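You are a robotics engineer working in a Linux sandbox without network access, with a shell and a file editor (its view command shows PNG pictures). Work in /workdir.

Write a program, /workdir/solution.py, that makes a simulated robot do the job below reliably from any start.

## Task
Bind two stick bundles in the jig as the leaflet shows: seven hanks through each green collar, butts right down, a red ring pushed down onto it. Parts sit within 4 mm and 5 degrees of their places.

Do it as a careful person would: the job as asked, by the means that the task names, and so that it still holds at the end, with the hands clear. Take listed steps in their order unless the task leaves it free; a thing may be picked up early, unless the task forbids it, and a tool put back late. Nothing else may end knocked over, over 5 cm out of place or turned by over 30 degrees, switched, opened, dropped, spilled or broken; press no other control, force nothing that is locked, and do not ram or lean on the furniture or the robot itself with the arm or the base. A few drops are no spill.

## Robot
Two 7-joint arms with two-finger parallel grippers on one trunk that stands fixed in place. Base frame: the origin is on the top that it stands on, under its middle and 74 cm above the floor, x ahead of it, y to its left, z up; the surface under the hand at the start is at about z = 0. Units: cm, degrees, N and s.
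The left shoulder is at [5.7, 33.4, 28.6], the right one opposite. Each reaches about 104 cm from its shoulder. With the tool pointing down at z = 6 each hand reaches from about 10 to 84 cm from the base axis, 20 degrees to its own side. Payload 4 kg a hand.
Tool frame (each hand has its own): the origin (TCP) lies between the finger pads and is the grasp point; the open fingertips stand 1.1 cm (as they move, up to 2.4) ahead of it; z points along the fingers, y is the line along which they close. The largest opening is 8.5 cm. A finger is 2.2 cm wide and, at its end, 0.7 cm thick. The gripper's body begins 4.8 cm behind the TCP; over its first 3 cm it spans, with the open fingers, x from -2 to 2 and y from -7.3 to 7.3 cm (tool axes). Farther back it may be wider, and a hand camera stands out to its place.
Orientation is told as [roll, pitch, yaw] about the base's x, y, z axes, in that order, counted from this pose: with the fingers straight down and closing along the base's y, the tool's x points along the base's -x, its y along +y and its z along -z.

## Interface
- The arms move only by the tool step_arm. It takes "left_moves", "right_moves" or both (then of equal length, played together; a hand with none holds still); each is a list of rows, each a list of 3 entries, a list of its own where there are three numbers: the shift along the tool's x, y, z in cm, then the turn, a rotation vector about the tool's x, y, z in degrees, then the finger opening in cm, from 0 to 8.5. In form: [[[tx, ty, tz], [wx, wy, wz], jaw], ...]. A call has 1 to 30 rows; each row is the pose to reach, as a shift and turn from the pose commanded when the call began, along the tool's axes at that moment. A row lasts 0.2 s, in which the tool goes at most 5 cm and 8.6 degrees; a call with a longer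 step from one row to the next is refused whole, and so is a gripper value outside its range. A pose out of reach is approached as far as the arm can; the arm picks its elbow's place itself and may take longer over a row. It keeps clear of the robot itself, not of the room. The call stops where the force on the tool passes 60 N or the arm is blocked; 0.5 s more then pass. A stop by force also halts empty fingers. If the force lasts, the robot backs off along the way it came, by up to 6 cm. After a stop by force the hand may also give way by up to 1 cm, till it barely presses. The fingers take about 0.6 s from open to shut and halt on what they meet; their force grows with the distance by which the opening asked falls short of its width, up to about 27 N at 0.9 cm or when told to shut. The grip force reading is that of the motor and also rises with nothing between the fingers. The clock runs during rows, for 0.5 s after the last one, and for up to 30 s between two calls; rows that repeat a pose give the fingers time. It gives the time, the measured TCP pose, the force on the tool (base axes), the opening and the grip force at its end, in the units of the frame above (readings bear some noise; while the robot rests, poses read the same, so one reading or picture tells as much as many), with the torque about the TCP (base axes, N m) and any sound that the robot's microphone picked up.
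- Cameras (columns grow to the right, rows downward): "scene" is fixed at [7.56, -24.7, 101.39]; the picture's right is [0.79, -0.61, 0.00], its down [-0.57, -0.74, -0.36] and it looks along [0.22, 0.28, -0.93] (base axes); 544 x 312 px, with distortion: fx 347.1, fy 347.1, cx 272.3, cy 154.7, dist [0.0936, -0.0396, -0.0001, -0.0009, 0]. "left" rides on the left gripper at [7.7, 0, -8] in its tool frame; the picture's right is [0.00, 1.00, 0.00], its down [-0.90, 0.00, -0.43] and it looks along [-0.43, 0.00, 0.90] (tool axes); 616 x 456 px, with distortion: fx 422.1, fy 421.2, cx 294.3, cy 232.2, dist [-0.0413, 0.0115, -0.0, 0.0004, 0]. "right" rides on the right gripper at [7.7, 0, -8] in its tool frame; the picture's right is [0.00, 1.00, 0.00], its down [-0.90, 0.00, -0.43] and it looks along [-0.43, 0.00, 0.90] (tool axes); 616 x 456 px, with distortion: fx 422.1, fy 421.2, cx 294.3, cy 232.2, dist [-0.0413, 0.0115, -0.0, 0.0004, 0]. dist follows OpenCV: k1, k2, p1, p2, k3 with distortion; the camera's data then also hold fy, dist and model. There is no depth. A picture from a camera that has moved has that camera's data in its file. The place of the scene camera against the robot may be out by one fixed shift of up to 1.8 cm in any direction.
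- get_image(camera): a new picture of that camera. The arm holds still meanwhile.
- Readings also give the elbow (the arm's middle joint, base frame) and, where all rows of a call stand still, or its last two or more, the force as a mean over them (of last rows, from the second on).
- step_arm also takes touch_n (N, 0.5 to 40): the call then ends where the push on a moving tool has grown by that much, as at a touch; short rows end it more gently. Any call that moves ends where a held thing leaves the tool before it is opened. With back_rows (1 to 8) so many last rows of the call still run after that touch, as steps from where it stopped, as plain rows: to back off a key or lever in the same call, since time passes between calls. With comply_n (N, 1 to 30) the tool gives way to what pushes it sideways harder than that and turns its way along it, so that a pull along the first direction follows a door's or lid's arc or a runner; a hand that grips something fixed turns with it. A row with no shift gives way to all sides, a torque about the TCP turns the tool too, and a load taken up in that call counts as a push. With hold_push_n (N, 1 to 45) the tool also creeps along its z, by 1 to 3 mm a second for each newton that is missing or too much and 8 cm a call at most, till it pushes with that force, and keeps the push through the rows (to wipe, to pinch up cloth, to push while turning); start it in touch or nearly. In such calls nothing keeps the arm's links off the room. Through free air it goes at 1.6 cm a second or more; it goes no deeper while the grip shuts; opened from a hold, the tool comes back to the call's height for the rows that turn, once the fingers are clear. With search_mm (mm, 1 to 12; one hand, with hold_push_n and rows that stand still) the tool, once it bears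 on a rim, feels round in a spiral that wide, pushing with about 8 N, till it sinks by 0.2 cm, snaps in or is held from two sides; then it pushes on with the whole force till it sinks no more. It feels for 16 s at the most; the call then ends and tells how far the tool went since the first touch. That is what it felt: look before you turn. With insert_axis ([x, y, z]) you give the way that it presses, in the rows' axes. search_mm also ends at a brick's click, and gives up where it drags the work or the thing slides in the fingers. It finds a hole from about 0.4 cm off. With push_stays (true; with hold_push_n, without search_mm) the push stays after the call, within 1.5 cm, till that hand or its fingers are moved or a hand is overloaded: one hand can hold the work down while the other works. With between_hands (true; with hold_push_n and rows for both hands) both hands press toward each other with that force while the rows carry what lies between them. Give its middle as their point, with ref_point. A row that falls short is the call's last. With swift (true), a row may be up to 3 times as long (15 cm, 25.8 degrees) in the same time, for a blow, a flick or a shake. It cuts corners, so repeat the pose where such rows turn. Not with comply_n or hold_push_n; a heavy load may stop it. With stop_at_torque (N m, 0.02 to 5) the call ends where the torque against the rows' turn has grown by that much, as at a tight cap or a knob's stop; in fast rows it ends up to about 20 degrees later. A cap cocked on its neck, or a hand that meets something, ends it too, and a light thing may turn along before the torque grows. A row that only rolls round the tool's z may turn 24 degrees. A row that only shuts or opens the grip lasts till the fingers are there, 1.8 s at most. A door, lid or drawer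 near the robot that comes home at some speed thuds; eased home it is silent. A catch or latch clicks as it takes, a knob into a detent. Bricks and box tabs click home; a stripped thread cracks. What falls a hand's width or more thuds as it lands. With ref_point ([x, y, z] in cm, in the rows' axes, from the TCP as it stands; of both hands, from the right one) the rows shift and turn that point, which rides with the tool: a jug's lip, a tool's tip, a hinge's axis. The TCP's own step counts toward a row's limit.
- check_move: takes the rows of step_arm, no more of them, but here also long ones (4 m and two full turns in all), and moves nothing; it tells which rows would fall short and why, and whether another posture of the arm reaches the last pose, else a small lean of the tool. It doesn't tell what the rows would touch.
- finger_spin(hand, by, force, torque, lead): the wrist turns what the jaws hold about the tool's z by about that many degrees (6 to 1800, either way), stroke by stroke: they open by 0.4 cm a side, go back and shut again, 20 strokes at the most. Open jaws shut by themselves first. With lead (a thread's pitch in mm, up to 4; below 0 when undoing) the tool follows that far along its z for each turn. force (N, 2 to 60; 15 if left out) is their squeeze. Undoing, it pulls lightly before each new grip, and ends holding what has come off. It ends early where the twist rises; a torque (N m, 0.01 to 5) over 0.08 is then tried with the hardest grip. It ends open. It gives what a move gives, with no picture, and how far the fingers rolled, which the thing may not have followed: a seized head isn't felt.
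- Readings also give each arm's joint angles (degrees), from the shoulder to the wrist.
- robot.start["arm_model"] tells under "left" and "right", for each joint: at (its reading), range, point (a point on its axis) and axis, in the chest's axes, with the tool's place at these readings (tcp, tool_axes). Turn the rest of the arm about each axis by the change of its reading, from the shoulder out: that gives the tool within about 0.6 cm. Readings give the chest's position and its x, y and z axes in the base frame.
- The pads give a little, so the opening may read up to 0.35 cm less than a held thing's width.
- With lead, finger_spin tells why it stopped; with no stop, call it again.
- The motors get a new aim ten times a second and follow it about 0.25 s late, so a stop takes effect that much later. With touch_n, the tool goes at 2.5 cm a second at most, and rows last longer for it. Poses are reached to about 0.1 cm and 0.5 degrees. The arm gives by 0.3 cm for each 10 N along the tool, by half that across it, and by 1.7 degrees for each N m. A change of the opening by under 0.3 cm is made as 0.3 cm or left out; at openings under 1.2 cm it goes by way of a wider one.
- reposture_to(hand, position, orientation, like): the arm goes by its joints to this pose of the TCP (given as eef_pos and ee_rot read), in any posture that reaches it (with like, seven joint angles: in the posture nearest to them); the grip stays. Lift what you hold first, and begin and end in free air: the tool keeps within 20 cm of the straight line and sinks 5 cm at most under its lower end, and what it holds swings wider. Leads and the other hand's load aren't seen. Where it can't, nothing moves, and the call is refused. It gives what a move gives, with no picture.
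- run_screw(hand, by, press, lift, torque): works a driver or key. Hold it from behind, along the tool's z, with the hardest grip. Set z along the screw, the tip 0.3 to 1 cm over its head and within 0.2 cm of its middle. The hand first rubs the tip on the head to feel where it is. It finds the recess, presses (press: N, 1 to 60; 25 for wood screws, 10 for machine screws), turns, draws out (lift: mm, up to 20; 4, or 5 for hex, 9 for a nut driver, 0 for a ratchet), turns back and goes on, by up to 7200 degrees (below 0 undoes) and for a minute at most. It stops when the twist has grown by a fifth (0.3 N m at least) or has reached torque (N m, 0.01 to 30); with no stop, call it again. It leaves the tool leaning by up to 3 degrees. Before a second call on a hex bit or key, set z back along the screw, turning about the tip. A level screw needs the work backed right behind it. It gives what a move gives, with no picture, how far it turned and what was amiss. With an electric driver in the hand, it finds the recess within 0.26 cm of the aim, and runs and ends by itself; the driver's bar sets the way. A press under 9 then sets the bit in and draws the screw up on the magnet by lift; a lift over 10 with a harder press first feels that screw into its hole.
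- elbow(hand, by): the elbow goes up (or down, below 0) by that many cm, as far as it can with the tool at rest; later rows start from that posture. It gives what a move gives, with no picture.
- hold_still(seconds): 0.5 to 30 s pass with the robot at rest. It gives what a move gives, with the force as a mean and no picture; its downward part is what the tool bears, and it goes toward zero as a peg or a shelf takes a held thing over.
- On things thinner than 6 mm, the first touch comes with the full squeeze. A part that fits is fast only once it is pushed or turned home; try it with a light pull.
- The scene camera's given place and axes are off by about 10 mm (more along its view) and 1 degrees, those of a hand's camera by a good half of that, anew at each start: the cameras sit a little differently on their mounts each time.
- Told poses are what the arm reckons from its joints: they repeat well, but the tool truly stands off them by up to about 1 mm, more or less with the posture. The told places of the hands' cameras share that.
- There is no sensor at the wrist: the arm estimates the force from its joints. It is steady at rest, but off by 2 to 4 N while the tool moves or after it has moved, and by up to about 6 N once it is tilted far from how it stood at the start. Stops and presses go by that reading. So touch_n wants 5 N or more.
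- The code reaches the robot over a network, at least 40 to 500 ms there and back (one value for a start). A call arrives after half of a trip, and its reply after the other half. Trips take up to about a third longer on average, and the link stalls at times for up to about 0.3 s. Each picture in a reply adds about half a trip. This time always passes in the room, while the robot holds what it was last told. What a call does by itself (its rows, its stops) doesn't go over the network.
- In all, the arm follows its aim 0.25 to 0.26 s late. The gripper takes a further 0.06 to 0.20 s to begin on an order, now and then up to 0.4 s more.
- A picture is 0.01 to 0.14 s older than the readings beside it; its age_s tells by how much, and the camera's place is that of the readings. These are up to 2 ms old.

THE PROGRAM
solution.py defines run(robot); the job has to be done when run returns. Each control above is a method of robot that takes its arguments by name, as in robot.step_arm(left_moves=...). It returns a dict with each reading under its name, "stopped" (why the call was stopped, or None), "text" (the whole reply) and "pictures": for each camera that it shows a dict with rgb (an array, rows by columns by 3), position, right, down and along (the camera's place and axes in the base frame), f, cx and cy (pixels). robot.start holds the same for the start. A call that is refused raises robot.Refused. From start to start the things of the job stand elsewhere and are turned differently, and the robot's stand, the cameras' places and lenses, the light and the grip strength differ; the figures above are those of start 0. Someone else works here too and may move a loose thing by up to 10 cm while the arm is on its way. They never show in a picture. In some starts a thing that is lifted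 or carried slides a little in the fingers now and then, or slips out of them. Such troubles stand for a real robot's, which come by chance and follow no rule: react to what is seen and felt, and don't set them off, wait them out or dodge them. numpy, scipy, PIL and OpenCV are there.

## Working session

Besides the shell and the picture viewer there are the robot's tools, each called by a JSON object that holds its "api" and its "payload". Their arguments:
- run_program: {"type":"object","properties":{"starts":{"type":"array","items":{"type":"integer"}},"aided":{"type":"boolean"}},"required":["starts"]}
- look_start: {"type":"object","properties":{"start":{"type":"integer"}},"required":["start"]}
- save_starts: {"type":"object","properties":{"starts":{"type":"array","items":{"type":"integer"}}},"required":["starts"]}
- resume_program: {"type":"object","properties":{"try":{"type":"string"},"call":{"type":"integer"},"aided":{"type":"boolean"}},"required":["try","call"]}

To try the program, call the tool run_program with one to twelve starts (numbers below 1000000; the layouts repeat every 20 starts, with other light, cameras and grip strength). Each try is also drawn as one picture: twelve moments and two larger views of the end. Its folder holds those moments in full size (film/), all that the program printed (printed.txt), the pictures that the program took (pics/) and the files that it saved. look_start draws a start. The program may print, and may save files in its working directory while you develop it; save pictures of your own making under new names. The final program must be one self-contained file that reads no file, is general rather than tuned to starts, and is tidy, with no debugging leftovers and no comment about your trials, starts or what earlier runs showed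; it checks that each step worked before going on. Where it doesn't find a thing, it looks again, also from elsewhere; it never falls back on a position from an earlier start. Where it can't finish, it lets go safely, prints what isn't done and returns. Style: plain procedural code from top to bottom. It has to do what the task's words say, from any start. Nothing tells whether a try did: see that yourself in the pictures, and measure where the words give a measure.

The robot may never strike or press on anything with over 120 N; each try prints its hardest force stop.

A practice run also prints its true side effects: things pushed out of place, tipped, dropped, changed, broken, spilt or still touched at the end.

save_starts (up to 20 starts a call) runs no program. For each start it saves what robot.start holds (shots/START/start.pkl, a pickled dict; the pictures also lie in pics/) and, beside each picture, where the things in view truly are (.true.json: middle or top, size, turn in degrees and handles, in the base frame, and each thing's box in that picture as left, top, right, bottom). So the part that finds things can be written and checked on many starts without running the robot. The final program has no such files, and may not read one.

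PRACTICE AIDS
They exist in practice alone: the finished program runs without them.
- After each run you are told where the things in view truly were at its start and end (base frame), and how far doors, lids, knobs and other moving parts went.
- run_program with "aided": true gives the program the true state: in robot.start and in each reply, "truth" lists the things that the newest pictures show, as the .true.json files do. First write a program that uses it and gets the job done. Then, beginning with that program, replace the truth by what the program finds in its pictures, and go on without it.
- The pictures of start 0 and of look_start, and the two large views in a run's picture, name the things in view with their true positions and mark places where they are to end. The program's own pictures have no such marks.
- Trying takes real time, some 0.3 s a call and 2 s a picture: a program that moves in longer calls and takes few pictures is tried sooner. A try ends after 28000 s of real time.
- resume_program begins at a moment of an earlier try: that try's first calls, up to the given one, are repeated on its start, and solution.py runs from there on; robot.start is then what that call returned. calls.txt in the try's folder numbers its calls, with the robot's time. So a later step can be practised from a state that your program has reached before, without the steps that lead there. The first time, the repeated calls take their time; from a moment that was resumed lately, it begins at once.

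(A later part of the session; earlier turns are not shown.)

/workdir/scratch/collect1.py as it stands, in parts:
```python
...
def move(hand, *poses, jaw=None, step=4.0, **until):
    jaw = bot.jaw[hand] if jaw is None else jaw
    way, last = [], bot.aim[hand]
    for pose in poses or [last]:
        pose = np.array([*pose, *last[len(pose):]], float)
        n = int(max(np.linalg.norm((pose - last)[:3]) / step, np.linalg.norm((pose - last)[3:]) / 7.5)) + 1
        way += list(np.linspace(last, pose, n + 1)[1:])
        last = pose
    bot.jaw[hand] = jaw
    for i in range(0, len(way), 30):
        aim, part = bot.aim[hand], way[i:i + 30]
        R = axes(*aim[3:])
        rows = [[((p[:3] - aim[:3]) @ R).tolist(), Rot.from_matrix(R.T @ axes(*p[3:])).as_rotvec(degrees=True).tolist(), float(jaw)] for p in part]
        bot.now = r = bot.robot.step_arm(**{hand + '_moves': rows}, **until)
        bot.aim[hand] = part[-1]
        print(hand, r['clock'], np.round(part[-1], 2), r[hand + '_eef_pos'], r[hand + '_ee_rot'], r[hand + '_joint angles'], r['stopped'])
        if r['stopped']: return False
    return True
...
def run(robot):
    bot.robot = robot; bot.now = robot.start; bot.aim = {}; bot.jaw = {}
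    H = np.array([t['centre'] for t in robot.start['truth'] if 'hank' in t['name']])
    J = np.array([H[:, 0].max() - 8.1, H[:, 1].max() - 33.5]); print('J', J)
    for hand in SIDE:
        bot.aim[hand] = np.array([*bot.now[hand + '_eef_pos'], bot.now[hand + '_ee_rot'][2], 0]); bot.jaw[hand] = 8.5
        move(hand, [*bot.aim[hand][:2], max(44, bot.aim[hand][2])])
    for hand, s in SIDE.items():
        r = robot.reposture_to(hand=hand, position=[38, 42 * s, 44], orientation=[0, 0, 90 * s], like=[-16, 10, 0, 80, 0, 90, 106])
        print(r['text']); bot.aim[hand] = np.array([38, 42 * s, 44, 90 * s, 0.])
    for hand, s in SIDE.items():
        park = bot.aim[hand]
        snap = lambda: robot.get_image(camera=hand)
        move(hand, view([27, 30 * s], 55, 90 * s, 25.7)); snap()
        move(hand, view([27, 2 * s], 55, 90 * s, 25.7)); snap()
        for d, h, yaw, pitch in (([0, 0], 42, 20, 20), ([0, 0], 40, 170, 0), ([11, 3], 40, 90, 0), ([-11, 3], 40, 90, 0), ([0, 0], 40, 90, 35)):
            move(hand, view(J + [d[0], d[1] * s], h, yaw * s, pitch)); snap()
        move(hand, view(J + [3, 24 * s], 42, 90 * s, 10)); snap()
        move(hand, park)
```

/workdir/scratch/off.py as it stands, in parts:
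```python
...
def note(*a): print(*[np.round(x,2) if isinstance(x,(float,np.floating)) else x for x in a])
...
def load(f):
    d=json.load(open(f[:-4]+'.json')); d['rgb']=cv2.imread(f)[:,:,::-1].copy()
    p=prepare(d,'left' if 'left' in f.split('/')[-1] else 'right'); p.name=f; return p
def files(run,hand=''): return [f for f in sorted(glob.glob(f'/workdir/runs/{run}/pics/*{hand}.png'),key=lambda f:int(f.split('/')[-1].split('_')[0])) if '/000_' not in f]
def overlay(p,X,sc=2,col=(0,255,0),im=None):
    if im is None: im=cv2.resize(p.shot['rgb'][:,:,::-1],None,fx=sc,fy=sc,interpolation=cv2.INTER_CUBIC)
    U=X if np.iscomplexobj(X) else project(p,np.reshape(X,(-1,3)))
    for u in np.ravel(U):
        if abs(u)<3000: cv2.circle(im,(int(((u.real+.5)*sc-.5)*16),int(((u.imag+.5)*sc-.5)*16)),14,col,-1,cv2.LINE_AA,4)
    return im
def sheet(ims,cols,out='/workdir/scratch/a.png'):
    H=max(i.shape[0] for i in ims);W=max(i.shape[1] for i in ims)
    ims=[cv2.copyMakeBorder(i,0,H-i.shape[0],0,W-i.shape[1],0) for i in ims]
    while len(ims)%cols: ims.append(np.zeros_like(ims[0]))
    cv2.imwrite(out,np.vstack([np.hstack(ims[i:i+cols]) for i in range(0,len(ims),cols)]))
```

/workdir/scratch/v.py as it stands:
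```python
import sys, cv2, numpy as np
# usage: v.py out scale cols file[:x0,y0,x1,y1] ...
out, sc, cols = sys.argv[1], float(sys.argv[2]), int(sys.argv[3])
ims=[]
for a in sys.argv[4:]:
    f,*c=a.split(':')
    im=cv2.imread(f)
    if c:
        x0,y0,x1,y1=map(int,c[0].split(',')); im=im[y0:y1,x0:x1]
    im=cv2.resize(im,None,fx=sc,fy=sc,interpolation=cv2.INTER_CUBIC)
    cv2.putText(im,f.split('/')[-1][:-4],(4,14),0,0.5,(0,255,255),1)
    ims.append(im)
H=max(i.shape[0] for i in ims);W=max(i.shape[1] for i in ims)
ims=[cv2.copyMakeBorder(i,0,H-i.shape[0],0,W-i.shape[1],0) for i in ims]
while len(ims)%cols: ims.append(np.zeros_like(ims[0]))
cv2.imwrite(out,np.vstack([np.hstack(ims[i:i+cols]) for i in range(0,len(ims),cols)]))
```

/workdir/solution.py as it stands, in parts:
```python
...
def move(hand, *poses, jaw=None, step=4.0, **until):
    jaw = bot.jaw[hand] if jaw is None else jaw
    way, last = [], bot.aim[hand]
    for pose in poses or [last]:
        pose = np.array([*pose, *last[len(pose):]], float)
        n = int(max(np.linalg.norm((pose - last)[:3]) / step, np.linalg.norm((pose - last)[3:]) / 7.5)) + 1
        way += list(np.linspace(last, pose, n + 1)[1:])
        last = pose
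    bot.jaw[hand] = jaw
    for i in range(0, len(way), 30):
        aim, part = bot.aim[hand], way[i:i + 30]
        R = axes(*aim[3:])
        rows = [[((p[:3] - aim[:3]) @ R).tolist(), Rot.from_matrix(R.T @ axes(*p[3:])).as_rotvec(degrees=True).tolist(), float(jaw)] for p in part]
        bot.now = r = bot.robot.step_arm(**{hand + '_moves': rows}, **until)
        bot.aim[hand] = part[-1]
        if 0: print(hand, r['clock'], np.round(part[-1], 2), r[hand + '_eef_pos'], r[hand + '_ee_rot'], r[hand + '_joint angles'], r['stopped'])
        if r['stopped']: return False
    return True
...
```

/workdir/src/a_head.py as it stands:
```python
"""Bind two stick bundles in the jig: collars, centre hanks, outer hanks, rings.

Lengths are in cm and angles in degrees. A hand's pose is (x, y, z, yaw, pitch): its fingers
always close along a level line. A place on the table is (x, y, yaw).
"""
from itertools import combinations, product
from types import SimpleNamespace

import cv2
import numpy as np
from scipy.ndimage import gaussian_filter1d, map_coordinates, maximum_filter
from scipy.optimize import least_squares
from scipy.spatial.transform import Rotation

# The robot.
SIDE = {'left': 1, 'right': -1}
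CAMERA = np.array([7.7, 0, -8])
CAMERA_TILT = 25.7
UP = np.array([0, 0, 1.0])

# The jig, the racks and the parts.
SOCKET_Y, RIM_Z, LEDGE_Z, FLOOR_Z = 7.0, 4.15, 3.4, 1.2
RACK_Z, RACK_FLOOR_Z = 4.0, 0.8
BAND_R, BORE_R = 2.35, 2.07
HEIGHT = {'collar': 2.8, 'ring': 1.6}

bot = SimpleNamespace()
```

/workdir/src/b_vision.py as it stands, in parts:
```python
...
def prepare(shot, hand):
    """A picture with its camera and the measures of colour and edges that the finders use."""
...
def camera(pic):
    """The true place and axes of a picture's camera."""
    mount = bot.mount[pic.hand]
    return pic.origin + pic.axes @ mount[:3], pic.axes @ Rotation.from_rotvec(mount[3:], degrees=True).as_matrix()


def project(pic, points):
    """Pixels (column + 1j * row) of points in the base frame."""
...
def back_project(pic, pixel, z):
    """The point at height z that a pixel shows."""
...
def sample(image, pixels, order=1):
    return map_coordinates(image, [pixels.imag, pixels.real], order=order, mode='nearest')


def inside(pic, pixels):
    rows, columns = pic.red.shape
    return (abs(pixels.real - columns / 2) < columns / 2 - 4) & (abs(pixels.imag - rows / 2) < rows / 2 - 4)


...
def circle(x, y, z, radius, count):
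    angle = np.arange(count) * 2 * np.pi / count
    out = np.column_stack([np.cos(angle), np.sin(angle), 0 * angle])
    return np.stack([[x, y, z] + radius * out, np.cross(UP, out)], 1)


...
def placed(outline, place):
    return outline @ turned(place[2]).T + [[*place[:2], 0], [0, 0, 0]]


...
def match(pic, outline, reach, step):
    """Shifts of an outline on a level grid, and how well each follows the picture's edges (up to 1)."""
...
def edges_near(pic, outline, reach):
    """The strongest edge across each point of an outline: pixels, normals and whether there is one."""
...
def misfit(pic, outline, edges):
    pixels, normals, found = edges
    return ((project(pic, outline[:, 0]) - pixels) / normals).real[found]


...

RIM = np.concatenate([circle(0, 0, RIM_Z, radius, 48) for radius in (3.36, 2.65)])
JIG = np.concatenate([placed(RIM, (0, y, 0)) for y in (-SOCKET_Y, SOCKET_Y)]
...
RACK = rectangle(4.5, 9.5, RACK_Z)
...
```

View /workdir/scratch/a.png

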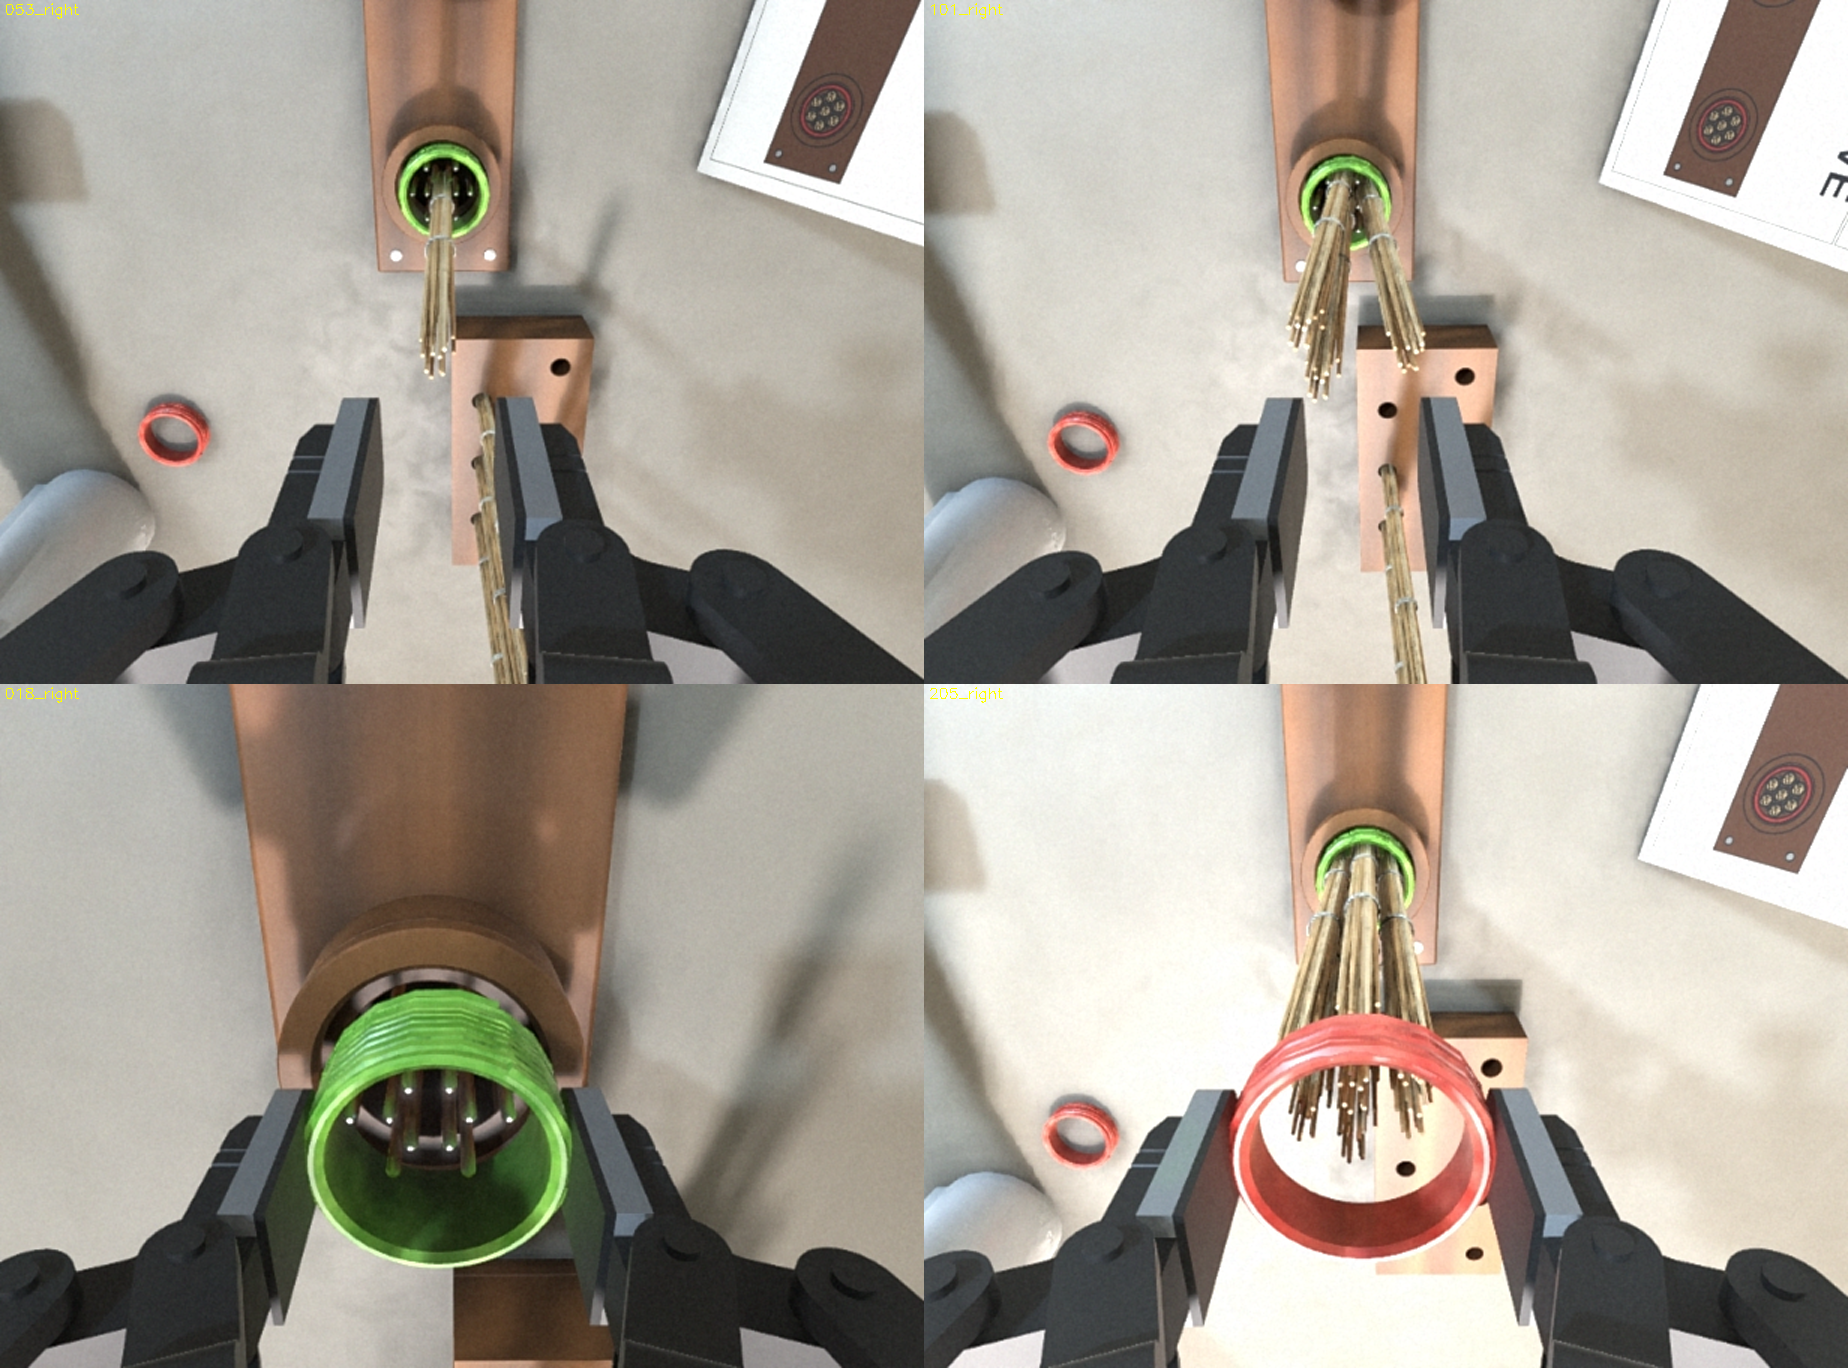

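```bash
cd /workdir; python3 - <<'E'
s=open('src/b_vision.py').read()
s=s.replace("for radius in (3.36, 2.65)","for radius in (3.36, 2.63)")
s+='''

def refine(pic, outline, place):
    """A place shifted so that the outline lies on the picture's edges, or None where it doesn't."""
    shift = np.zeros(2)
    for reach in (4, 2):
        edges = edges_near(pic, placed(outline, place + [*shift, 0]), reach * max(1, 30 / pic.origin[2]))
        if edges[2].sum() < 30:
            return None
        fit = least_squares(lambda v: misfit(pic, placed(outline, place + [*v, 0]), edges), shift,
                            loss='cauchy', f_scale=0.5)
        shift = fit.x
    note('refine', shift, len(fit.fun), np.mean(abs(fit.fun) < 1))
    return place + [*shift, 0] if np.mean(abs(fit.fun) < 1) > 0.4 else None


def find_rack(pic, near):
    """The place of the rack that stands near the given place, or None."""
    tries = [(*match(pic, placed(RACK[::2], near + [0, 0, turn]), (8, 8), 0.1), turn) for turn in (-4, -2, 0, 2, 4)]
    shifts, score, turn = max(tries, key=lambda t: t[1].max())
    note('rack', score.max(), shifts[score == score.max()][0], turn)
    if score.max() < 0.25:
        return None
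    return refine(pic, RACK, near + [*shifts[score == score.max()][0, :2], turn])


# ---------------------------------------------------------------- collars and rings ("bands")

def band_mask(pic, kind):
    """The pixels that have a band's colour."""
    return np.uint8(pic.red > 0.4 if kind == 'ring' else pic.red < -0.35)


def silhouette(eye, centre, axis, height):
    """Points on the outer border of a band and on the border of the hole, as seen from an eye."""
    rise = (eye - centre) @ axis
    axis, rise = axis * np.sign(rise), max(abs(rise), 0.1)
    toward = eye - centre - rise * axis
    away = np.linalg.norm(toward)
    angle = np.arange(48) * np.pi / 24
    out = (np.outer(np.cos(angle), toward) + np.outer(np.sin(angle), np.cross(axis, toward))) / away
    facing = np.cos(angle) * away
    outer = centre + BAND_R * out + np.outer(np.where(facing > BAND_R, -0.5, 0.5), axis * (height - 0.2))
    inner = centre + BORE_R * out + np.outer(np.where(facing > BORE_R, 0.5, -0.5), axis * (height - 0.4))
    return outer, inner[2 * abs(facing - BORE_R) * BORE_R * rise > height * (away ** 2 + BORE_R ** 2)]


def fit_band(pic, kind, centre, axis, slack, tilt=0.0, height=None):
    """Fits a band to the border of its colour, from a guess that may be off by slack (x, y, z) and tilt.

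    Returns its centre and axis, and the share of its outline that lies on that border.
    """
    mask = band_mask(pic, kind)
    gap = cv2.distanceTransform(1 - mask, cv2.DIST_L2, 5) - cv2.distanceTransform(mask, cv2.DIST_L2, 5)
    gap = cv2.GaussianBlur(gap, (0, 0), 1.0)
    eye = camera(pic)[0]
    scale = pic.shot['f'] / np.linalg.norm(centre - eye)
    freedom = np.array([*slack, *[np.radians(tilt)] * 3, 0.05])

    def pose(v):
        return centre + (v * freedom)[:3], Rotation.from_rotvec((v * freedom)[3:6]).apply(axis)

    def errors(v):
        outer, inner = silhouette(eye, *pose(v), height or HEIGHT[kind])
        pixels = project(pic, np.concatenate([outer, inner]))
        return (sample(gap, pixels) / scale + v[6] * freedom[6])[inside(pic, pixels)]

    def cost(v, width):
        return np.log1p((errors(v) / width) ** 2).sum() / max(len(errors(v)), 1) + 0.01 * v @ v

    v = np.zeros(7)
    for width in (0.5, 0.1):
        v = minimize(cost, v, args=(width,), method='BFGS', options={'eps': 0.01, 'gtol': 1e-3}).x
    return *pose(v), np.sum(abs(errors(v)) < max(0.13, 1.2 / scale)) / max(len(errors(v)), 48)


def find_bands(pic, kind, floor=0.0):
    """The bands of a kind that stand on a level floor, as (centre, axis, quality)."""
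    count, _, boxes, middles = cv2.connectedComponentsWithStats(band_mask(pic, kind))
    found = []
    for (x, y, width, depth, area), middle in zip(boxes[1:], middles[1:]):
        centre = back_project(pic, (x + width / 2, y + depth / 2), floor + HEIGHT[kind] / 2)
        scale = pic.shot['f'] / np.linalg.norm(centre - pic.origin)
        if area > 2 * scale ** 2 and 4 < max(width, depth) / scale < 8:
            found.append(fit_band(pic, kind, centre, UP, (1, 1, 0)))
    return found
'''
open('src/b_vision.py','w').write(s)
s=open('src/a_head.py').read().replace("import least_squares","import least_squares, minimize");open('src/a_head.py','w').write(s)
E
cat > scratch/t5.py <<'E'
exec(open('/workdir/scratch/off.py').read())
import pickle,time
cal=pickle.load(open('scratch/cal.pkl','rb'))
ims=[]
for (run,hand),(J,m) in cal.items():
    bot.mount[hand]=m
    F=files(run,hand); P=[load(f) for f in (F[0],F[1],F[7])]
    print(run,hand,J)
    t=time.time()
    R=find_rack(P[2],J+[5,26*SIDE[hand],0]); print('   rack',None if R is None else R-J,round(time.time()-t,1))
    t=time.time()
    for p in P[:2]:
        for kind in HEIGHT:
            print('    ',kind,[(c[:2].round(1).tolist(),round(float(q),2)) for c,a,q in find_bands(p,kind)],end='')
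        im=p.shot['rgb'][:,:,::-1].copy(); im[band_mask(p,'ring')>0]=(255,0,255); im[band_mask(p,'collar')>0]=(255,255,0); ims.append(cv2.resize(im,None,fx=.4,fy=.4,interpolation=cv2.INTER_AREA))
    print(round(time.time()-t,1))
sheet(ims,8)
E
python3 scratch/t5.py | grep -v '^refine\|^rack' | cut -c1-250
```

```text
008_start0 left [29.66 -8.92  0.04]
   rack [ 5.03 26.06  0.  ] 0.6
     collar [([12.0, -2.2], 0.0)]     ring [([22.8, 25.1], 0.76)]     collar [([7.4, -11.2], 0.44), ([12.2, -1.6], 0.77)]     ring [([20.5, -27.9], 0.77), ([-12.3, -4.9], 0.21), ([-13.4, 8.6], 0.19), ([23.0, 25.1], 0.63)]1.8
008_start0 right [29.4  -8.87  0.06]
   rack [  5.08 -26.06   0.  ] 0.7
     collar [([12.0, -1.4], 0.82), ([7.1, -11.1], 0.62)]     ring [([20.3, -27.8], 0.93)]     collar [([11.9, -1.5], 0.84), ([7.0, -11.3], 0.51)]     ring [([22.6, 25.2], 0.86), ([20.0, -31.3], 0.23), ([20.3, -27.8], 0.92)]2.2
008_start2 left [34.28  1.15 -0.06]
   rack [ 5.02 25.93  0.  ] 0.7
     collar [([18.9, 17.2], 0.84)]     ring [([-11.7, 17.4], 0.23), ([16.8, 32.1], 0.84)]     collar [([22.9, -5.0], 0.95), ([19.0, 17.4], 0.81)]     ring [([15.8, -27.6], 0.73), ([16.8, 32.4], 0.83)]1.2
008_start2 right [34.38  0.94  0.05]
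   rack [  5.02 -26.04   0.  ] 0.7
     collar [([23.0, -5.2], 0.58)]     ring [([16.0, -27.7], 0.99)]     collar [([19.0, 17.2], 0.93), ([23.0, -5.2], 0.95)]     ring [([16.0, -27.8], 0.96)]0.9
008_start6 left [24.42  1.16 -0.04]
   rack [ 5.04 25.99  0.  ] 0.7
     collar [([17.4, 18.9], 0.83)]     ring [([6.1, 17.7], 0.91)]     collar [([11.3, -9.5], 0.86), ([17.4, 19.0], 0.75)]     ring [([-5.0, -15.3], 0.92), ([7.0, 17.2], 0.26)]1.2
008_start6 right [24.43  0.92 -0.12]
   rack [  4.92 -26.07   0.  ] 0.6
     collar [([11.3, -9.6], 0.8)]     ring [([-5.1, -15.4], 0.81)]     collar [([17.4, 18.7], 0.91), ([69.2, -2.9], 0.33), ([11.3, -9.7], 0.9)]     ring [([6.2, 17.3], 0.89), ([-5.0, -15.5], 0.85)]1.7
008_start9 left [34.58 11.19  0.03]
   rack [ 4.97 26.09  0.  ] 0.7
     collar [([22.9, 4.3], 0.67), ([20.6, 14.7], 0.8)]     ring [([-13.5, 20.1], 0.35), ([26.3, 38.2], 0.9)]     collar [([23.1, 4.2], 0.8), ([20.8, 14.8], 0.89)]     ring [([28.5, -8.3], 0.88), ([-12.0, 7.2], 0.19)]1.6
008_start9 right [34.33 11.07 -0.02]
   rack [  5.02 -26.     0.  ] 0.8
     collar []     ring [([28.4, -8.5], 0.95)]     collar [([20.5, 14.6], 0.94), ([22.8, 4.1], 0.94)]     ring [([28.3, -8.5], 0.95)]0.8
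009_start11 left [34.6   1.11 -0.03]
   rack [ 5.   25.97  0.  ] 0.6
     collar [([26.0, 19.6], 0.77)]     ring [([-13.2, 15.3], 0.44), ([17.6, 23.4], 1.0)]     collar [([24.1, -19.7], 0.8), ([26.0, 19.7], 0.79)]     ring [([16.6, -28.4], 0.33), ([17.6, 23.5], 0.85)]1.8
009_start11 right [34.36  1.24 -0.  ]
   rack [  5.06 -25.94   0.  ] 0.7
     collar [([24.2, -19.5], 0.88)]     ring [([16.3, -29.1], 1.0)]     collar [([25.8, 19.9], 0.8), ([23.9, -19.6], 0.83)]     ring [([17.4, 23.7], 0.88), ([16.0, -29.3], 0.98)]1.3
009_start12 left [29.39 -4.04  0.  ]
   rack [ 5.   26.01  0.  ] 0.7
     collar [([18.5, 5.6], 0.84)]     ring [([23.0, 15.8], 0.85)]     collar [([17.8, -14.7], 0.93), ([18.6, 5.7], 0.93)]     ring [([9.0, -22.9], 0.93), ([-12.9, -4.2], 0.13), ([-13.9, 10.6], 0.14), ([23.2, 16.0], 1.0)]1.8
009_start12 right [29.52 -4.05  0.21]
   rack [  5.01 -26.     0.  ] 0.8
     collar [([17.9, -14.8], 0.86)]     ring [([9.1, -22.9], 1.0)]     collar [([18.8, 5.7], 0.84), ([18.0, -14.8], 0.88)]     ring [([23.2, 15.9], 0.92), ([9.2, -23.0], 0.92)]1.2
009_start13 left [34.33 -8.91  0.1 ]
   rack [ 4.97 25.99  0.  ] 0.7
     collar []     ring [([-13.3, 14.9], 0.15), ([13.5, 17.3], 0.92)]     collar [([20.2, -15.0], 0.83), ([14.6, -3.4], 0.87)]     ring [([21.7, -27.3], 0.79), ([13.6, 17.4], 0.86)]1.2
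009_start13 right [34.42 -9.06  0.07]
   rack [  5.01 -26.05   0.  ] 0.7
     collar [([14.8, -3.5], 0.83), ([20.4, -15.1], 0.91)]     ring [([21.9, -27.4], 0.99)]     collar [([14.7, -3.6], 0.92), ([20.3, -15.2], 0.92)]     ring [([13.7, 17.2], 0.89), ([13.7, 17.2], 0.97), ([-8.8, 5.6], 0.19), ([21.8, -27.5], 0.89)]2.2
009_start17 left [34.45 11.06  0.06]
   rack [ 5.01 26.02  0.  ] 0.7
     collar [([22.9, 1.2], 0.39), ([23.3, 8.9], 0.81)]     ring [([-10.9, 22.9], 0.28), ([25.3, 28.6], 1.0)]     collar [([22.7, -0.3], 0.96), ([23.4, 9.1], 0.82)]     ring [([22.5, -13.0], 0.96), ([-12.3, 6.6], 0.24), ([25.3, 28.8], 1.0)]2.5
009_start17 right [34.34 11.08  0.14]
   rack [  5.01 -26.02   0.  ] 0.6
     collar [([22.7, -0.3], 0.46)]     ring [([22.5, -13.0], 0.96)]     collar [([23.2, 9.1], 0.87), ([22.6, -0.3], 0.96)]     ring [([25.2, 27.8], 0.35), ([22.5, -13.0], 1.0)]1.5
009_start18 left [34.62 10.95  0.11]
   rack [ 4.98 25.98  0.  ] 0.8
     collar [([13.9, -1.9], 0.02), ([23.4, 23.8], 0.74)]     ring [([-12.0, 22.8], 0.18), ([27.3, 32.1], 1.0)]     collar [([16.1, -0.8], 0.96), ([23.4, 23.9], 0.8)]     ring [([29.0, -11.8], 0.84), ([-12.2, 6.7], 0.18), ([26.8, 33.7], 0.0)]2.2
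009_start18 right [34.66 11.14  0.03]
   rack [  5.02 -26.02   0.  ] 0.6
     collar [([16.1, -0.4], 0.65)]     ring [([29.0, -11.6], 0.93), ([48.7, -58.3], 0.17)]     collar [([23.4, 24.1], 0.78), ([16.1, -0.5], 0.93)]     ring [([29.1, -11.6], 0.99)]1.2
009_start3 left [34.57  0.91  0.01]
   rack [ 4.98 26.    0.  ] 0.8
     collar [([21.1, -0.5], 0.62)]     ring [([12.2, 15.6], 0.93), ([-11.3, 16.9], 0.24)]     collar [([28.4, -16.9], 0.82), ([21.2, -0.4], 0.96)]     ring [([12.3, 15.8], 0.87)]1.3
009_start3 right [34.55  1.03  0.02]
   rack [  4.99 -26.04   0.  ] 0.7
     collar [([21.7, -1.9], 0.35), ([28.3, -16.8], 0.87)]     ring [([23.8, -33.8], 0.95)]     collar [([21.2, -0.2], 0.93), ([28.3, -16.7], 0.86)]     ring [([12.3, 15.9], 0.82)]1.4
009_start4 left [34.54 -4.    0.21]
   rack [ 4.99 25.93  0.  ] 0.6
     collar [([11.8, 4.1], 0.67)]     ring [([-11.6, 13.7], 0.25), ([29.5, 21.0], 0.95)]     collar [([19.9, -18.3], 0.8), ([11.6, 4.1], 0.83)]     ring [([-11.1, -4.2], 0.15), ([29.2, 21.2], 0.78)]1.5
009_start4 right [34.47 -3.82  0.11]
   rack [  5.03 -26.07   0.  ] 0.8
     collar [([19.9, -18.1], 0.89)]     ring [([21.0, -32.0], 1.0)]     collar [([11.6, 4.3], 0.78), ([19.8, -18.1], 0.92)]     ring [([29.1, 21.3], 0.78), ([-8.4, 7.1], 0.2), ([-10.9, -5.2], 0.25)]1.5
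009_start5 left [29.48  0.9  -0.09]
   rack [ 4.98 26.09  0.  ] 0.7
     collar [([17.6, 16.6], 0.82)]     ring [([17.9, 27.0], 1.0)]     collar [([20.6, -14.1], 0.87), ([17.9, 16.8], 0.78)]     ring [([20.7, -26.9], 0.85), ([-16.0, 13.1], 0.08), ([18.1, 27.0], 0.85)]1.6
009_start5 right [29.52  0.87  0.2 ]
   rack [  4.89 -26.03   0.  ] 0.8
     collar [([20.6, -14.1], 0.9)]     ring [([20.7, -26.9], 0.99)]     collar [([17.9, 16.7], 0.94), ([20.7, -14.2], 0.91)]     ring [([18.1, 27.1], 1.0), ([20.6, -30.4], 0.21), ([20.8, -28.2], 0.15)]2.0
```

View /workdir/scratch/a.png

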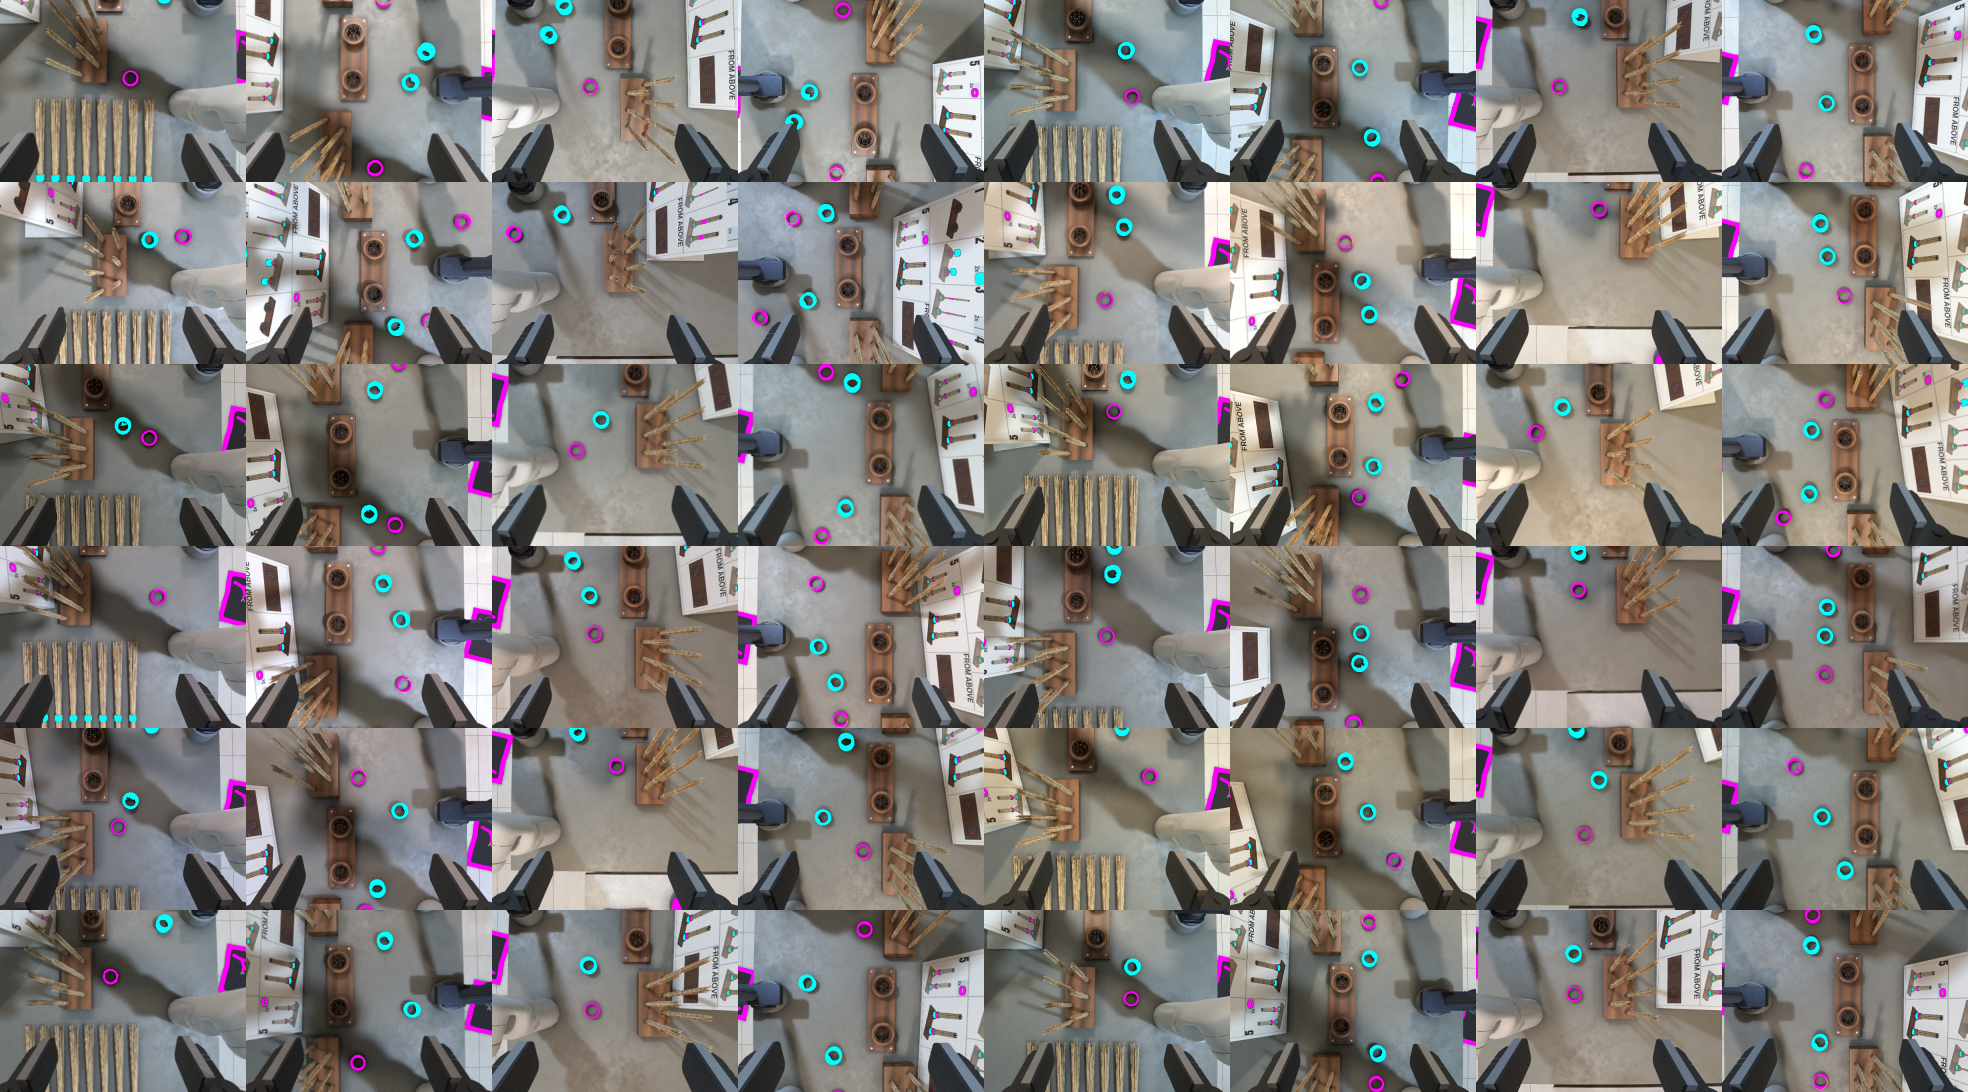

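```bash
cd /workdir; cat > scratch/t6.py <<'E'
exec(open('/workdir/scratch/off.py').read())
import pickle
cal=pickle.load(open('scratch/cal.pkl','rb'))
ims=[]
def model():
    P=[circle(0,0,z,r,40)[:,0] for z,r in ((0,5.5),(6,5.5))]
    P+= [np.array([[0,0,z] for z in np.arange(10,70,2.)])]
    return np.concatenate(P)
for run,hand,k in [('008_start6','left',5),('008_start6','right',5),('008_start0','left',3),('008_start0','right',3),('008_start6','left',1)]:
    bot.mount[hand]=cal[run,hand][1]
    p=load(files(run,hand)[k]); ims.append(overlay(p,model(),1))
d=pickle.load(open('shots/0/start.pkl','rb'))['pictures']['scene']; bot.mount['left']=np.zeros(6)
ims.append(overlay(prepare(d,'left'),model(),1))
sheet(ims,3)
E
python3 scratch/t6.py
```

```text
(no output)
```

View /workdir/scratch/a.png

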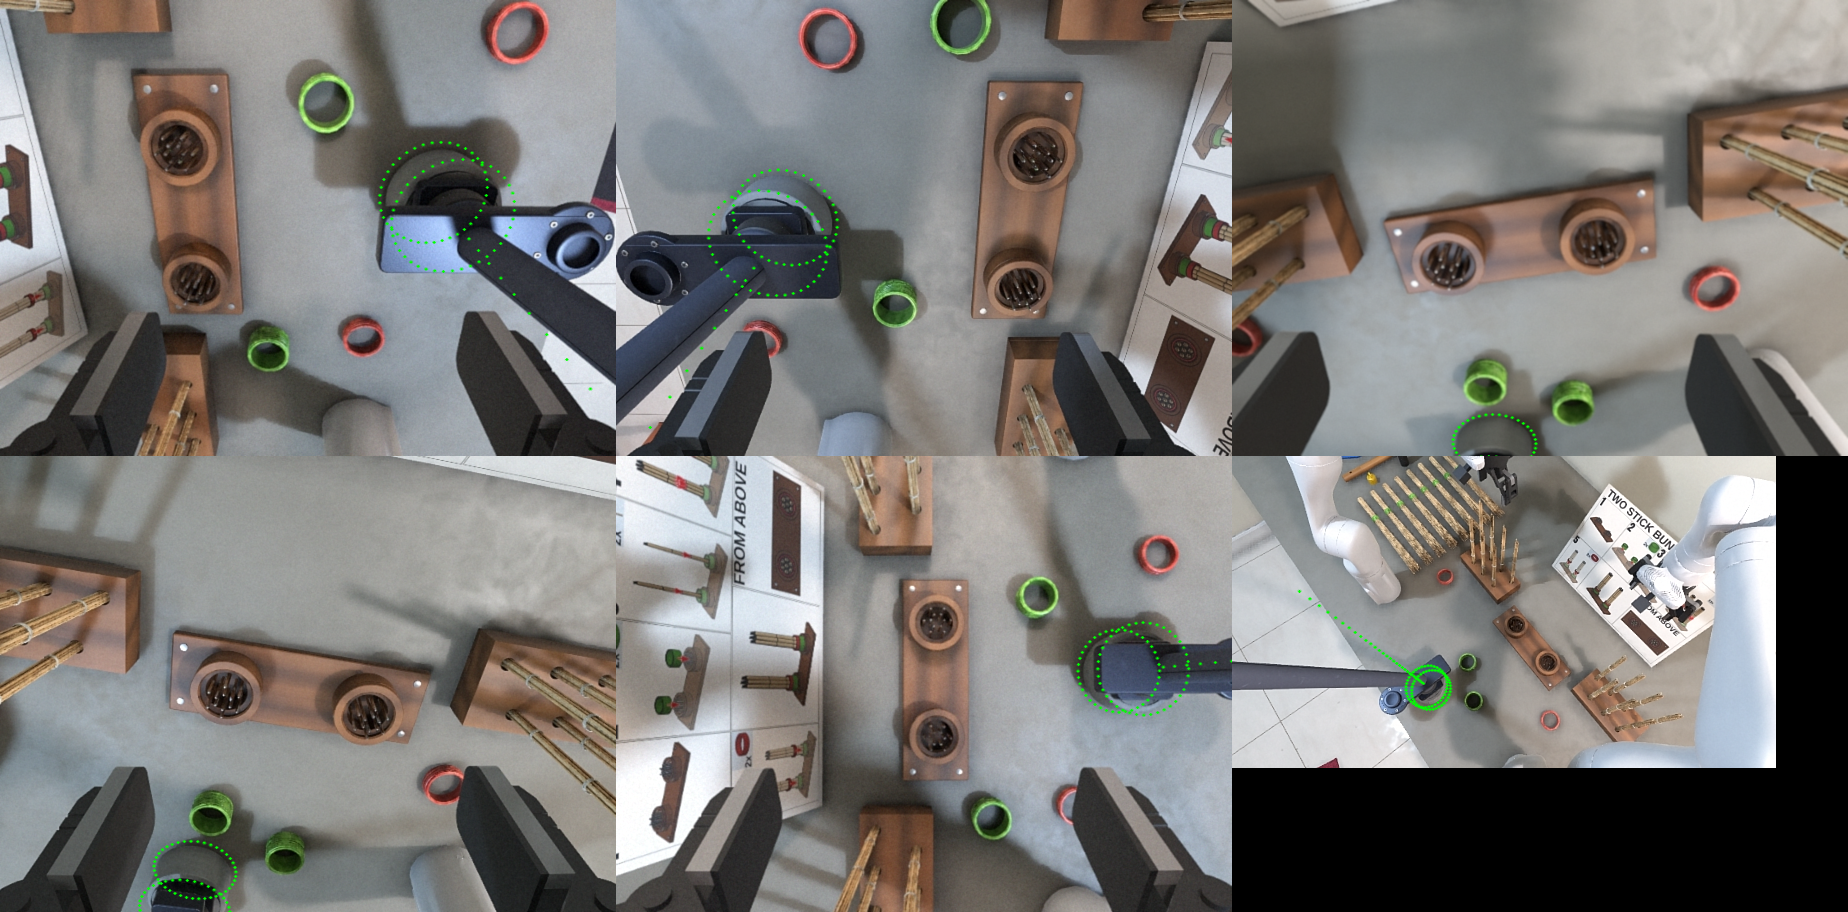

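```bash
cd /workdir; grep -h STOP runs/*/printed.txt | sort | uniq -c | cut -c1-260; cat > scratch/t7.py <<'E'
exec(open('/workdir/scratch/off.py').read())
d=pickle.load(open('shots/0/start.pkl','rb'))['pictures']['scene'] if (pickle:=__import__('pickle')) else 0
p=prepare(d,'left')
for px in [(0,218),(0,205),(0,233),(100,222),(185,226)]:
    a=back_project(p,px,0); e=camera(p)[0]; print(px,e+(a-e)*(0-e[1])/(a[1]-e[1]))
E
python3 scratch/t7.py; ls runs/007_start1/film; grep -n "reposture" -A3 runs/008_start2/calls.txt | cut -c1-200 | head; sed -n 3,25p runs/008_start2/printed.txt | cut -c1-200
```

```text
      3 STOP stopped in row 12 (right hand): the force on the tool changed by as much as was asked; the commanded pose now lies on the row's line, as far along as the tool got
      1 STOP stopped in row 15 (right hand): the force on the tool changed by as much as was asked; the commanded pose now lies on the row's line, as far along as the tool got
      1 STOP stopped in row 7 (right hand): the force on the tool changed by as much as was asked; the commanded pose now lies on the row's line, as far along as the tool got
      3 STOP stopped in row 8 (right hand): the force on the tool changed by as much as was asked; the commanded pose now lies on the row's line, as far along as the tool got
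(0, 218) [-11.73   0.    61.18]
(0, 205) [-10.15   0.    63.36]
(0, 233) [-13.74   0.    58.41]
(100, 222) [-7.89  0.   45.04]
(185, 226) [-0.68  0.   14.25]
00_37s.png
01_55s.png
02_73s.png
03_85s.png
04_106s.png
05_128s.png
06_157s.png
07_186s.png
08_223s.png
09_249s.png
10_297s.png
11_349s.png
3:3 16.9 s reposture_to
4:4 20.3 s reposture_to
5-5 22.0 s step_arm
6-6 22.4 s get_image
7-7 25.9 s step_arm
right 2.7 [37.2 -5.7 44.   0.   0. ] [37.19, -5.75, 44.03] [0.1, -0.1, 0.0] [31.7, 15.0, -13.5, 65.0, 3.5, 100.3, 135.9] None
clock: 16.9
left_eef_pos: [37.99, 41.97, 44.01]
left_ee_rot: [0.0, 0.0, 90.1]
left_force: [-0.4, 0.3, 1.9]
left_torque: [-0.03, -0.03, 0.15]
left_gripper_width: 8.52
left_finger_force: 0.0
left_joint angles: [-13.8, 2.8, 2.2, 79.3, -0.1, 97.9, 105.9]
left_elbow: [7.89, 34.01, 70.61]
right_eef_pos: [37.18, -5.76, 43.99]
right_ee_rot: [0.0, 0.0, 0.0]
right_force: [-0.1, -0.1, 0.1]
right_torque: [0.26, -0.13, 0.12]
right_gripper_width: 8.52
right_finger_force: 0.1
right_joint angles: [31.8, 15.1, -13.5, 64.9, 3.5, 100.4, 135.8]
right_elbow: [15.51, -27.8, 69.2]
chest position: [-0.0, 0.01, 28.59]
chest axes: [[1.0, 0.0, 0.0], [0.0, 1.0, 0.0], [0.0, 0.0, 1.0]]
clock: 20.3
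left_eef_pos: [38.0, 41.96, 44.0]
left_ee_rot: [0.1, 0.0, 90.1]
```

```bash
cd /workdir; python3 scratch/v.py scratch/a.png 1.2 2 $(ls runs/007_start1/film/*.png | tail -4)
```

```text
(no output)
```

View /workdir/scratch/a.png

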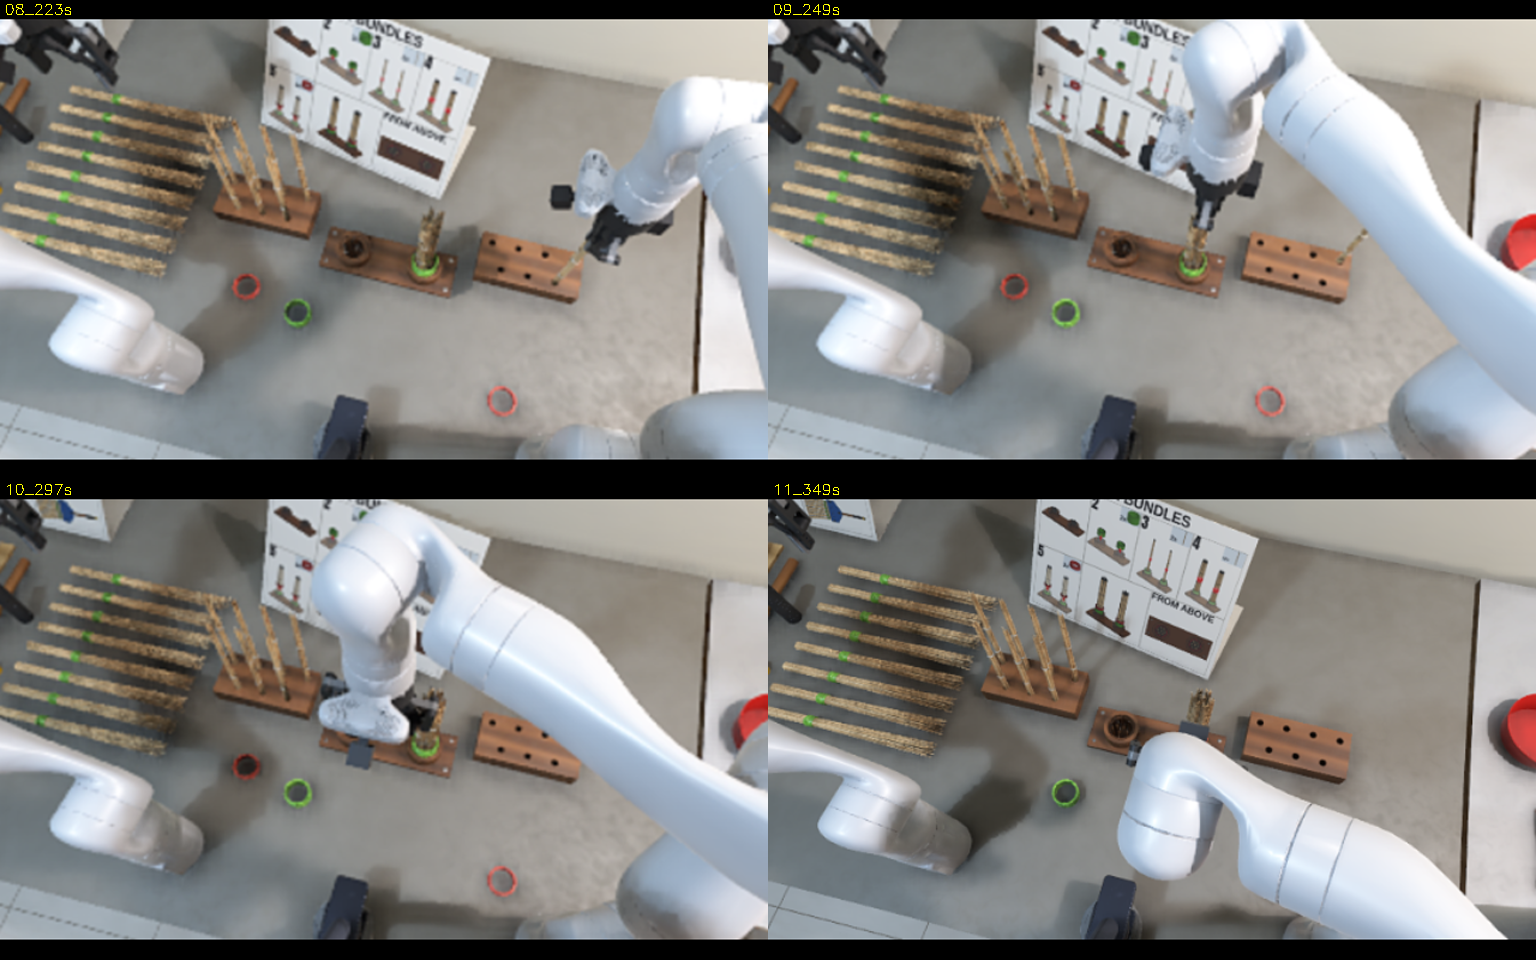

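```bash
cd /workdir; python3 - <<'E'
s=open('scratch/collect1.py').read()
s=s.replace("        print(hand, r['clock']","        if 0: print(hand, r['clock']").replace("print(r['text']); ","")
s=s[:s.index("    H = np.array")]+s[s.index("    for hand in SIDE:\n        bot.aim"):s.index("    for hand, s in SIDE.items():\n        park")]+'''
    move('left', [35, 25, 36, 90, 100])
    move('right', [35, -8, 34, 0, 0], jaw=5); robot.get_image(camera='left')
    move('right', [35, -8, 34, -90, 0], jaw=7); robot.get_image(camera='left')
    move('right', [35, -8, 34, -180, 0], jaw=0); robot.get_image(camera='left')
    move('right', [35, -8, 34, -270, 0], jaw=3); robot.get_image(camera='left')
'''
open('solution.py','w').write(s)
E
```

```text
(no output)
```

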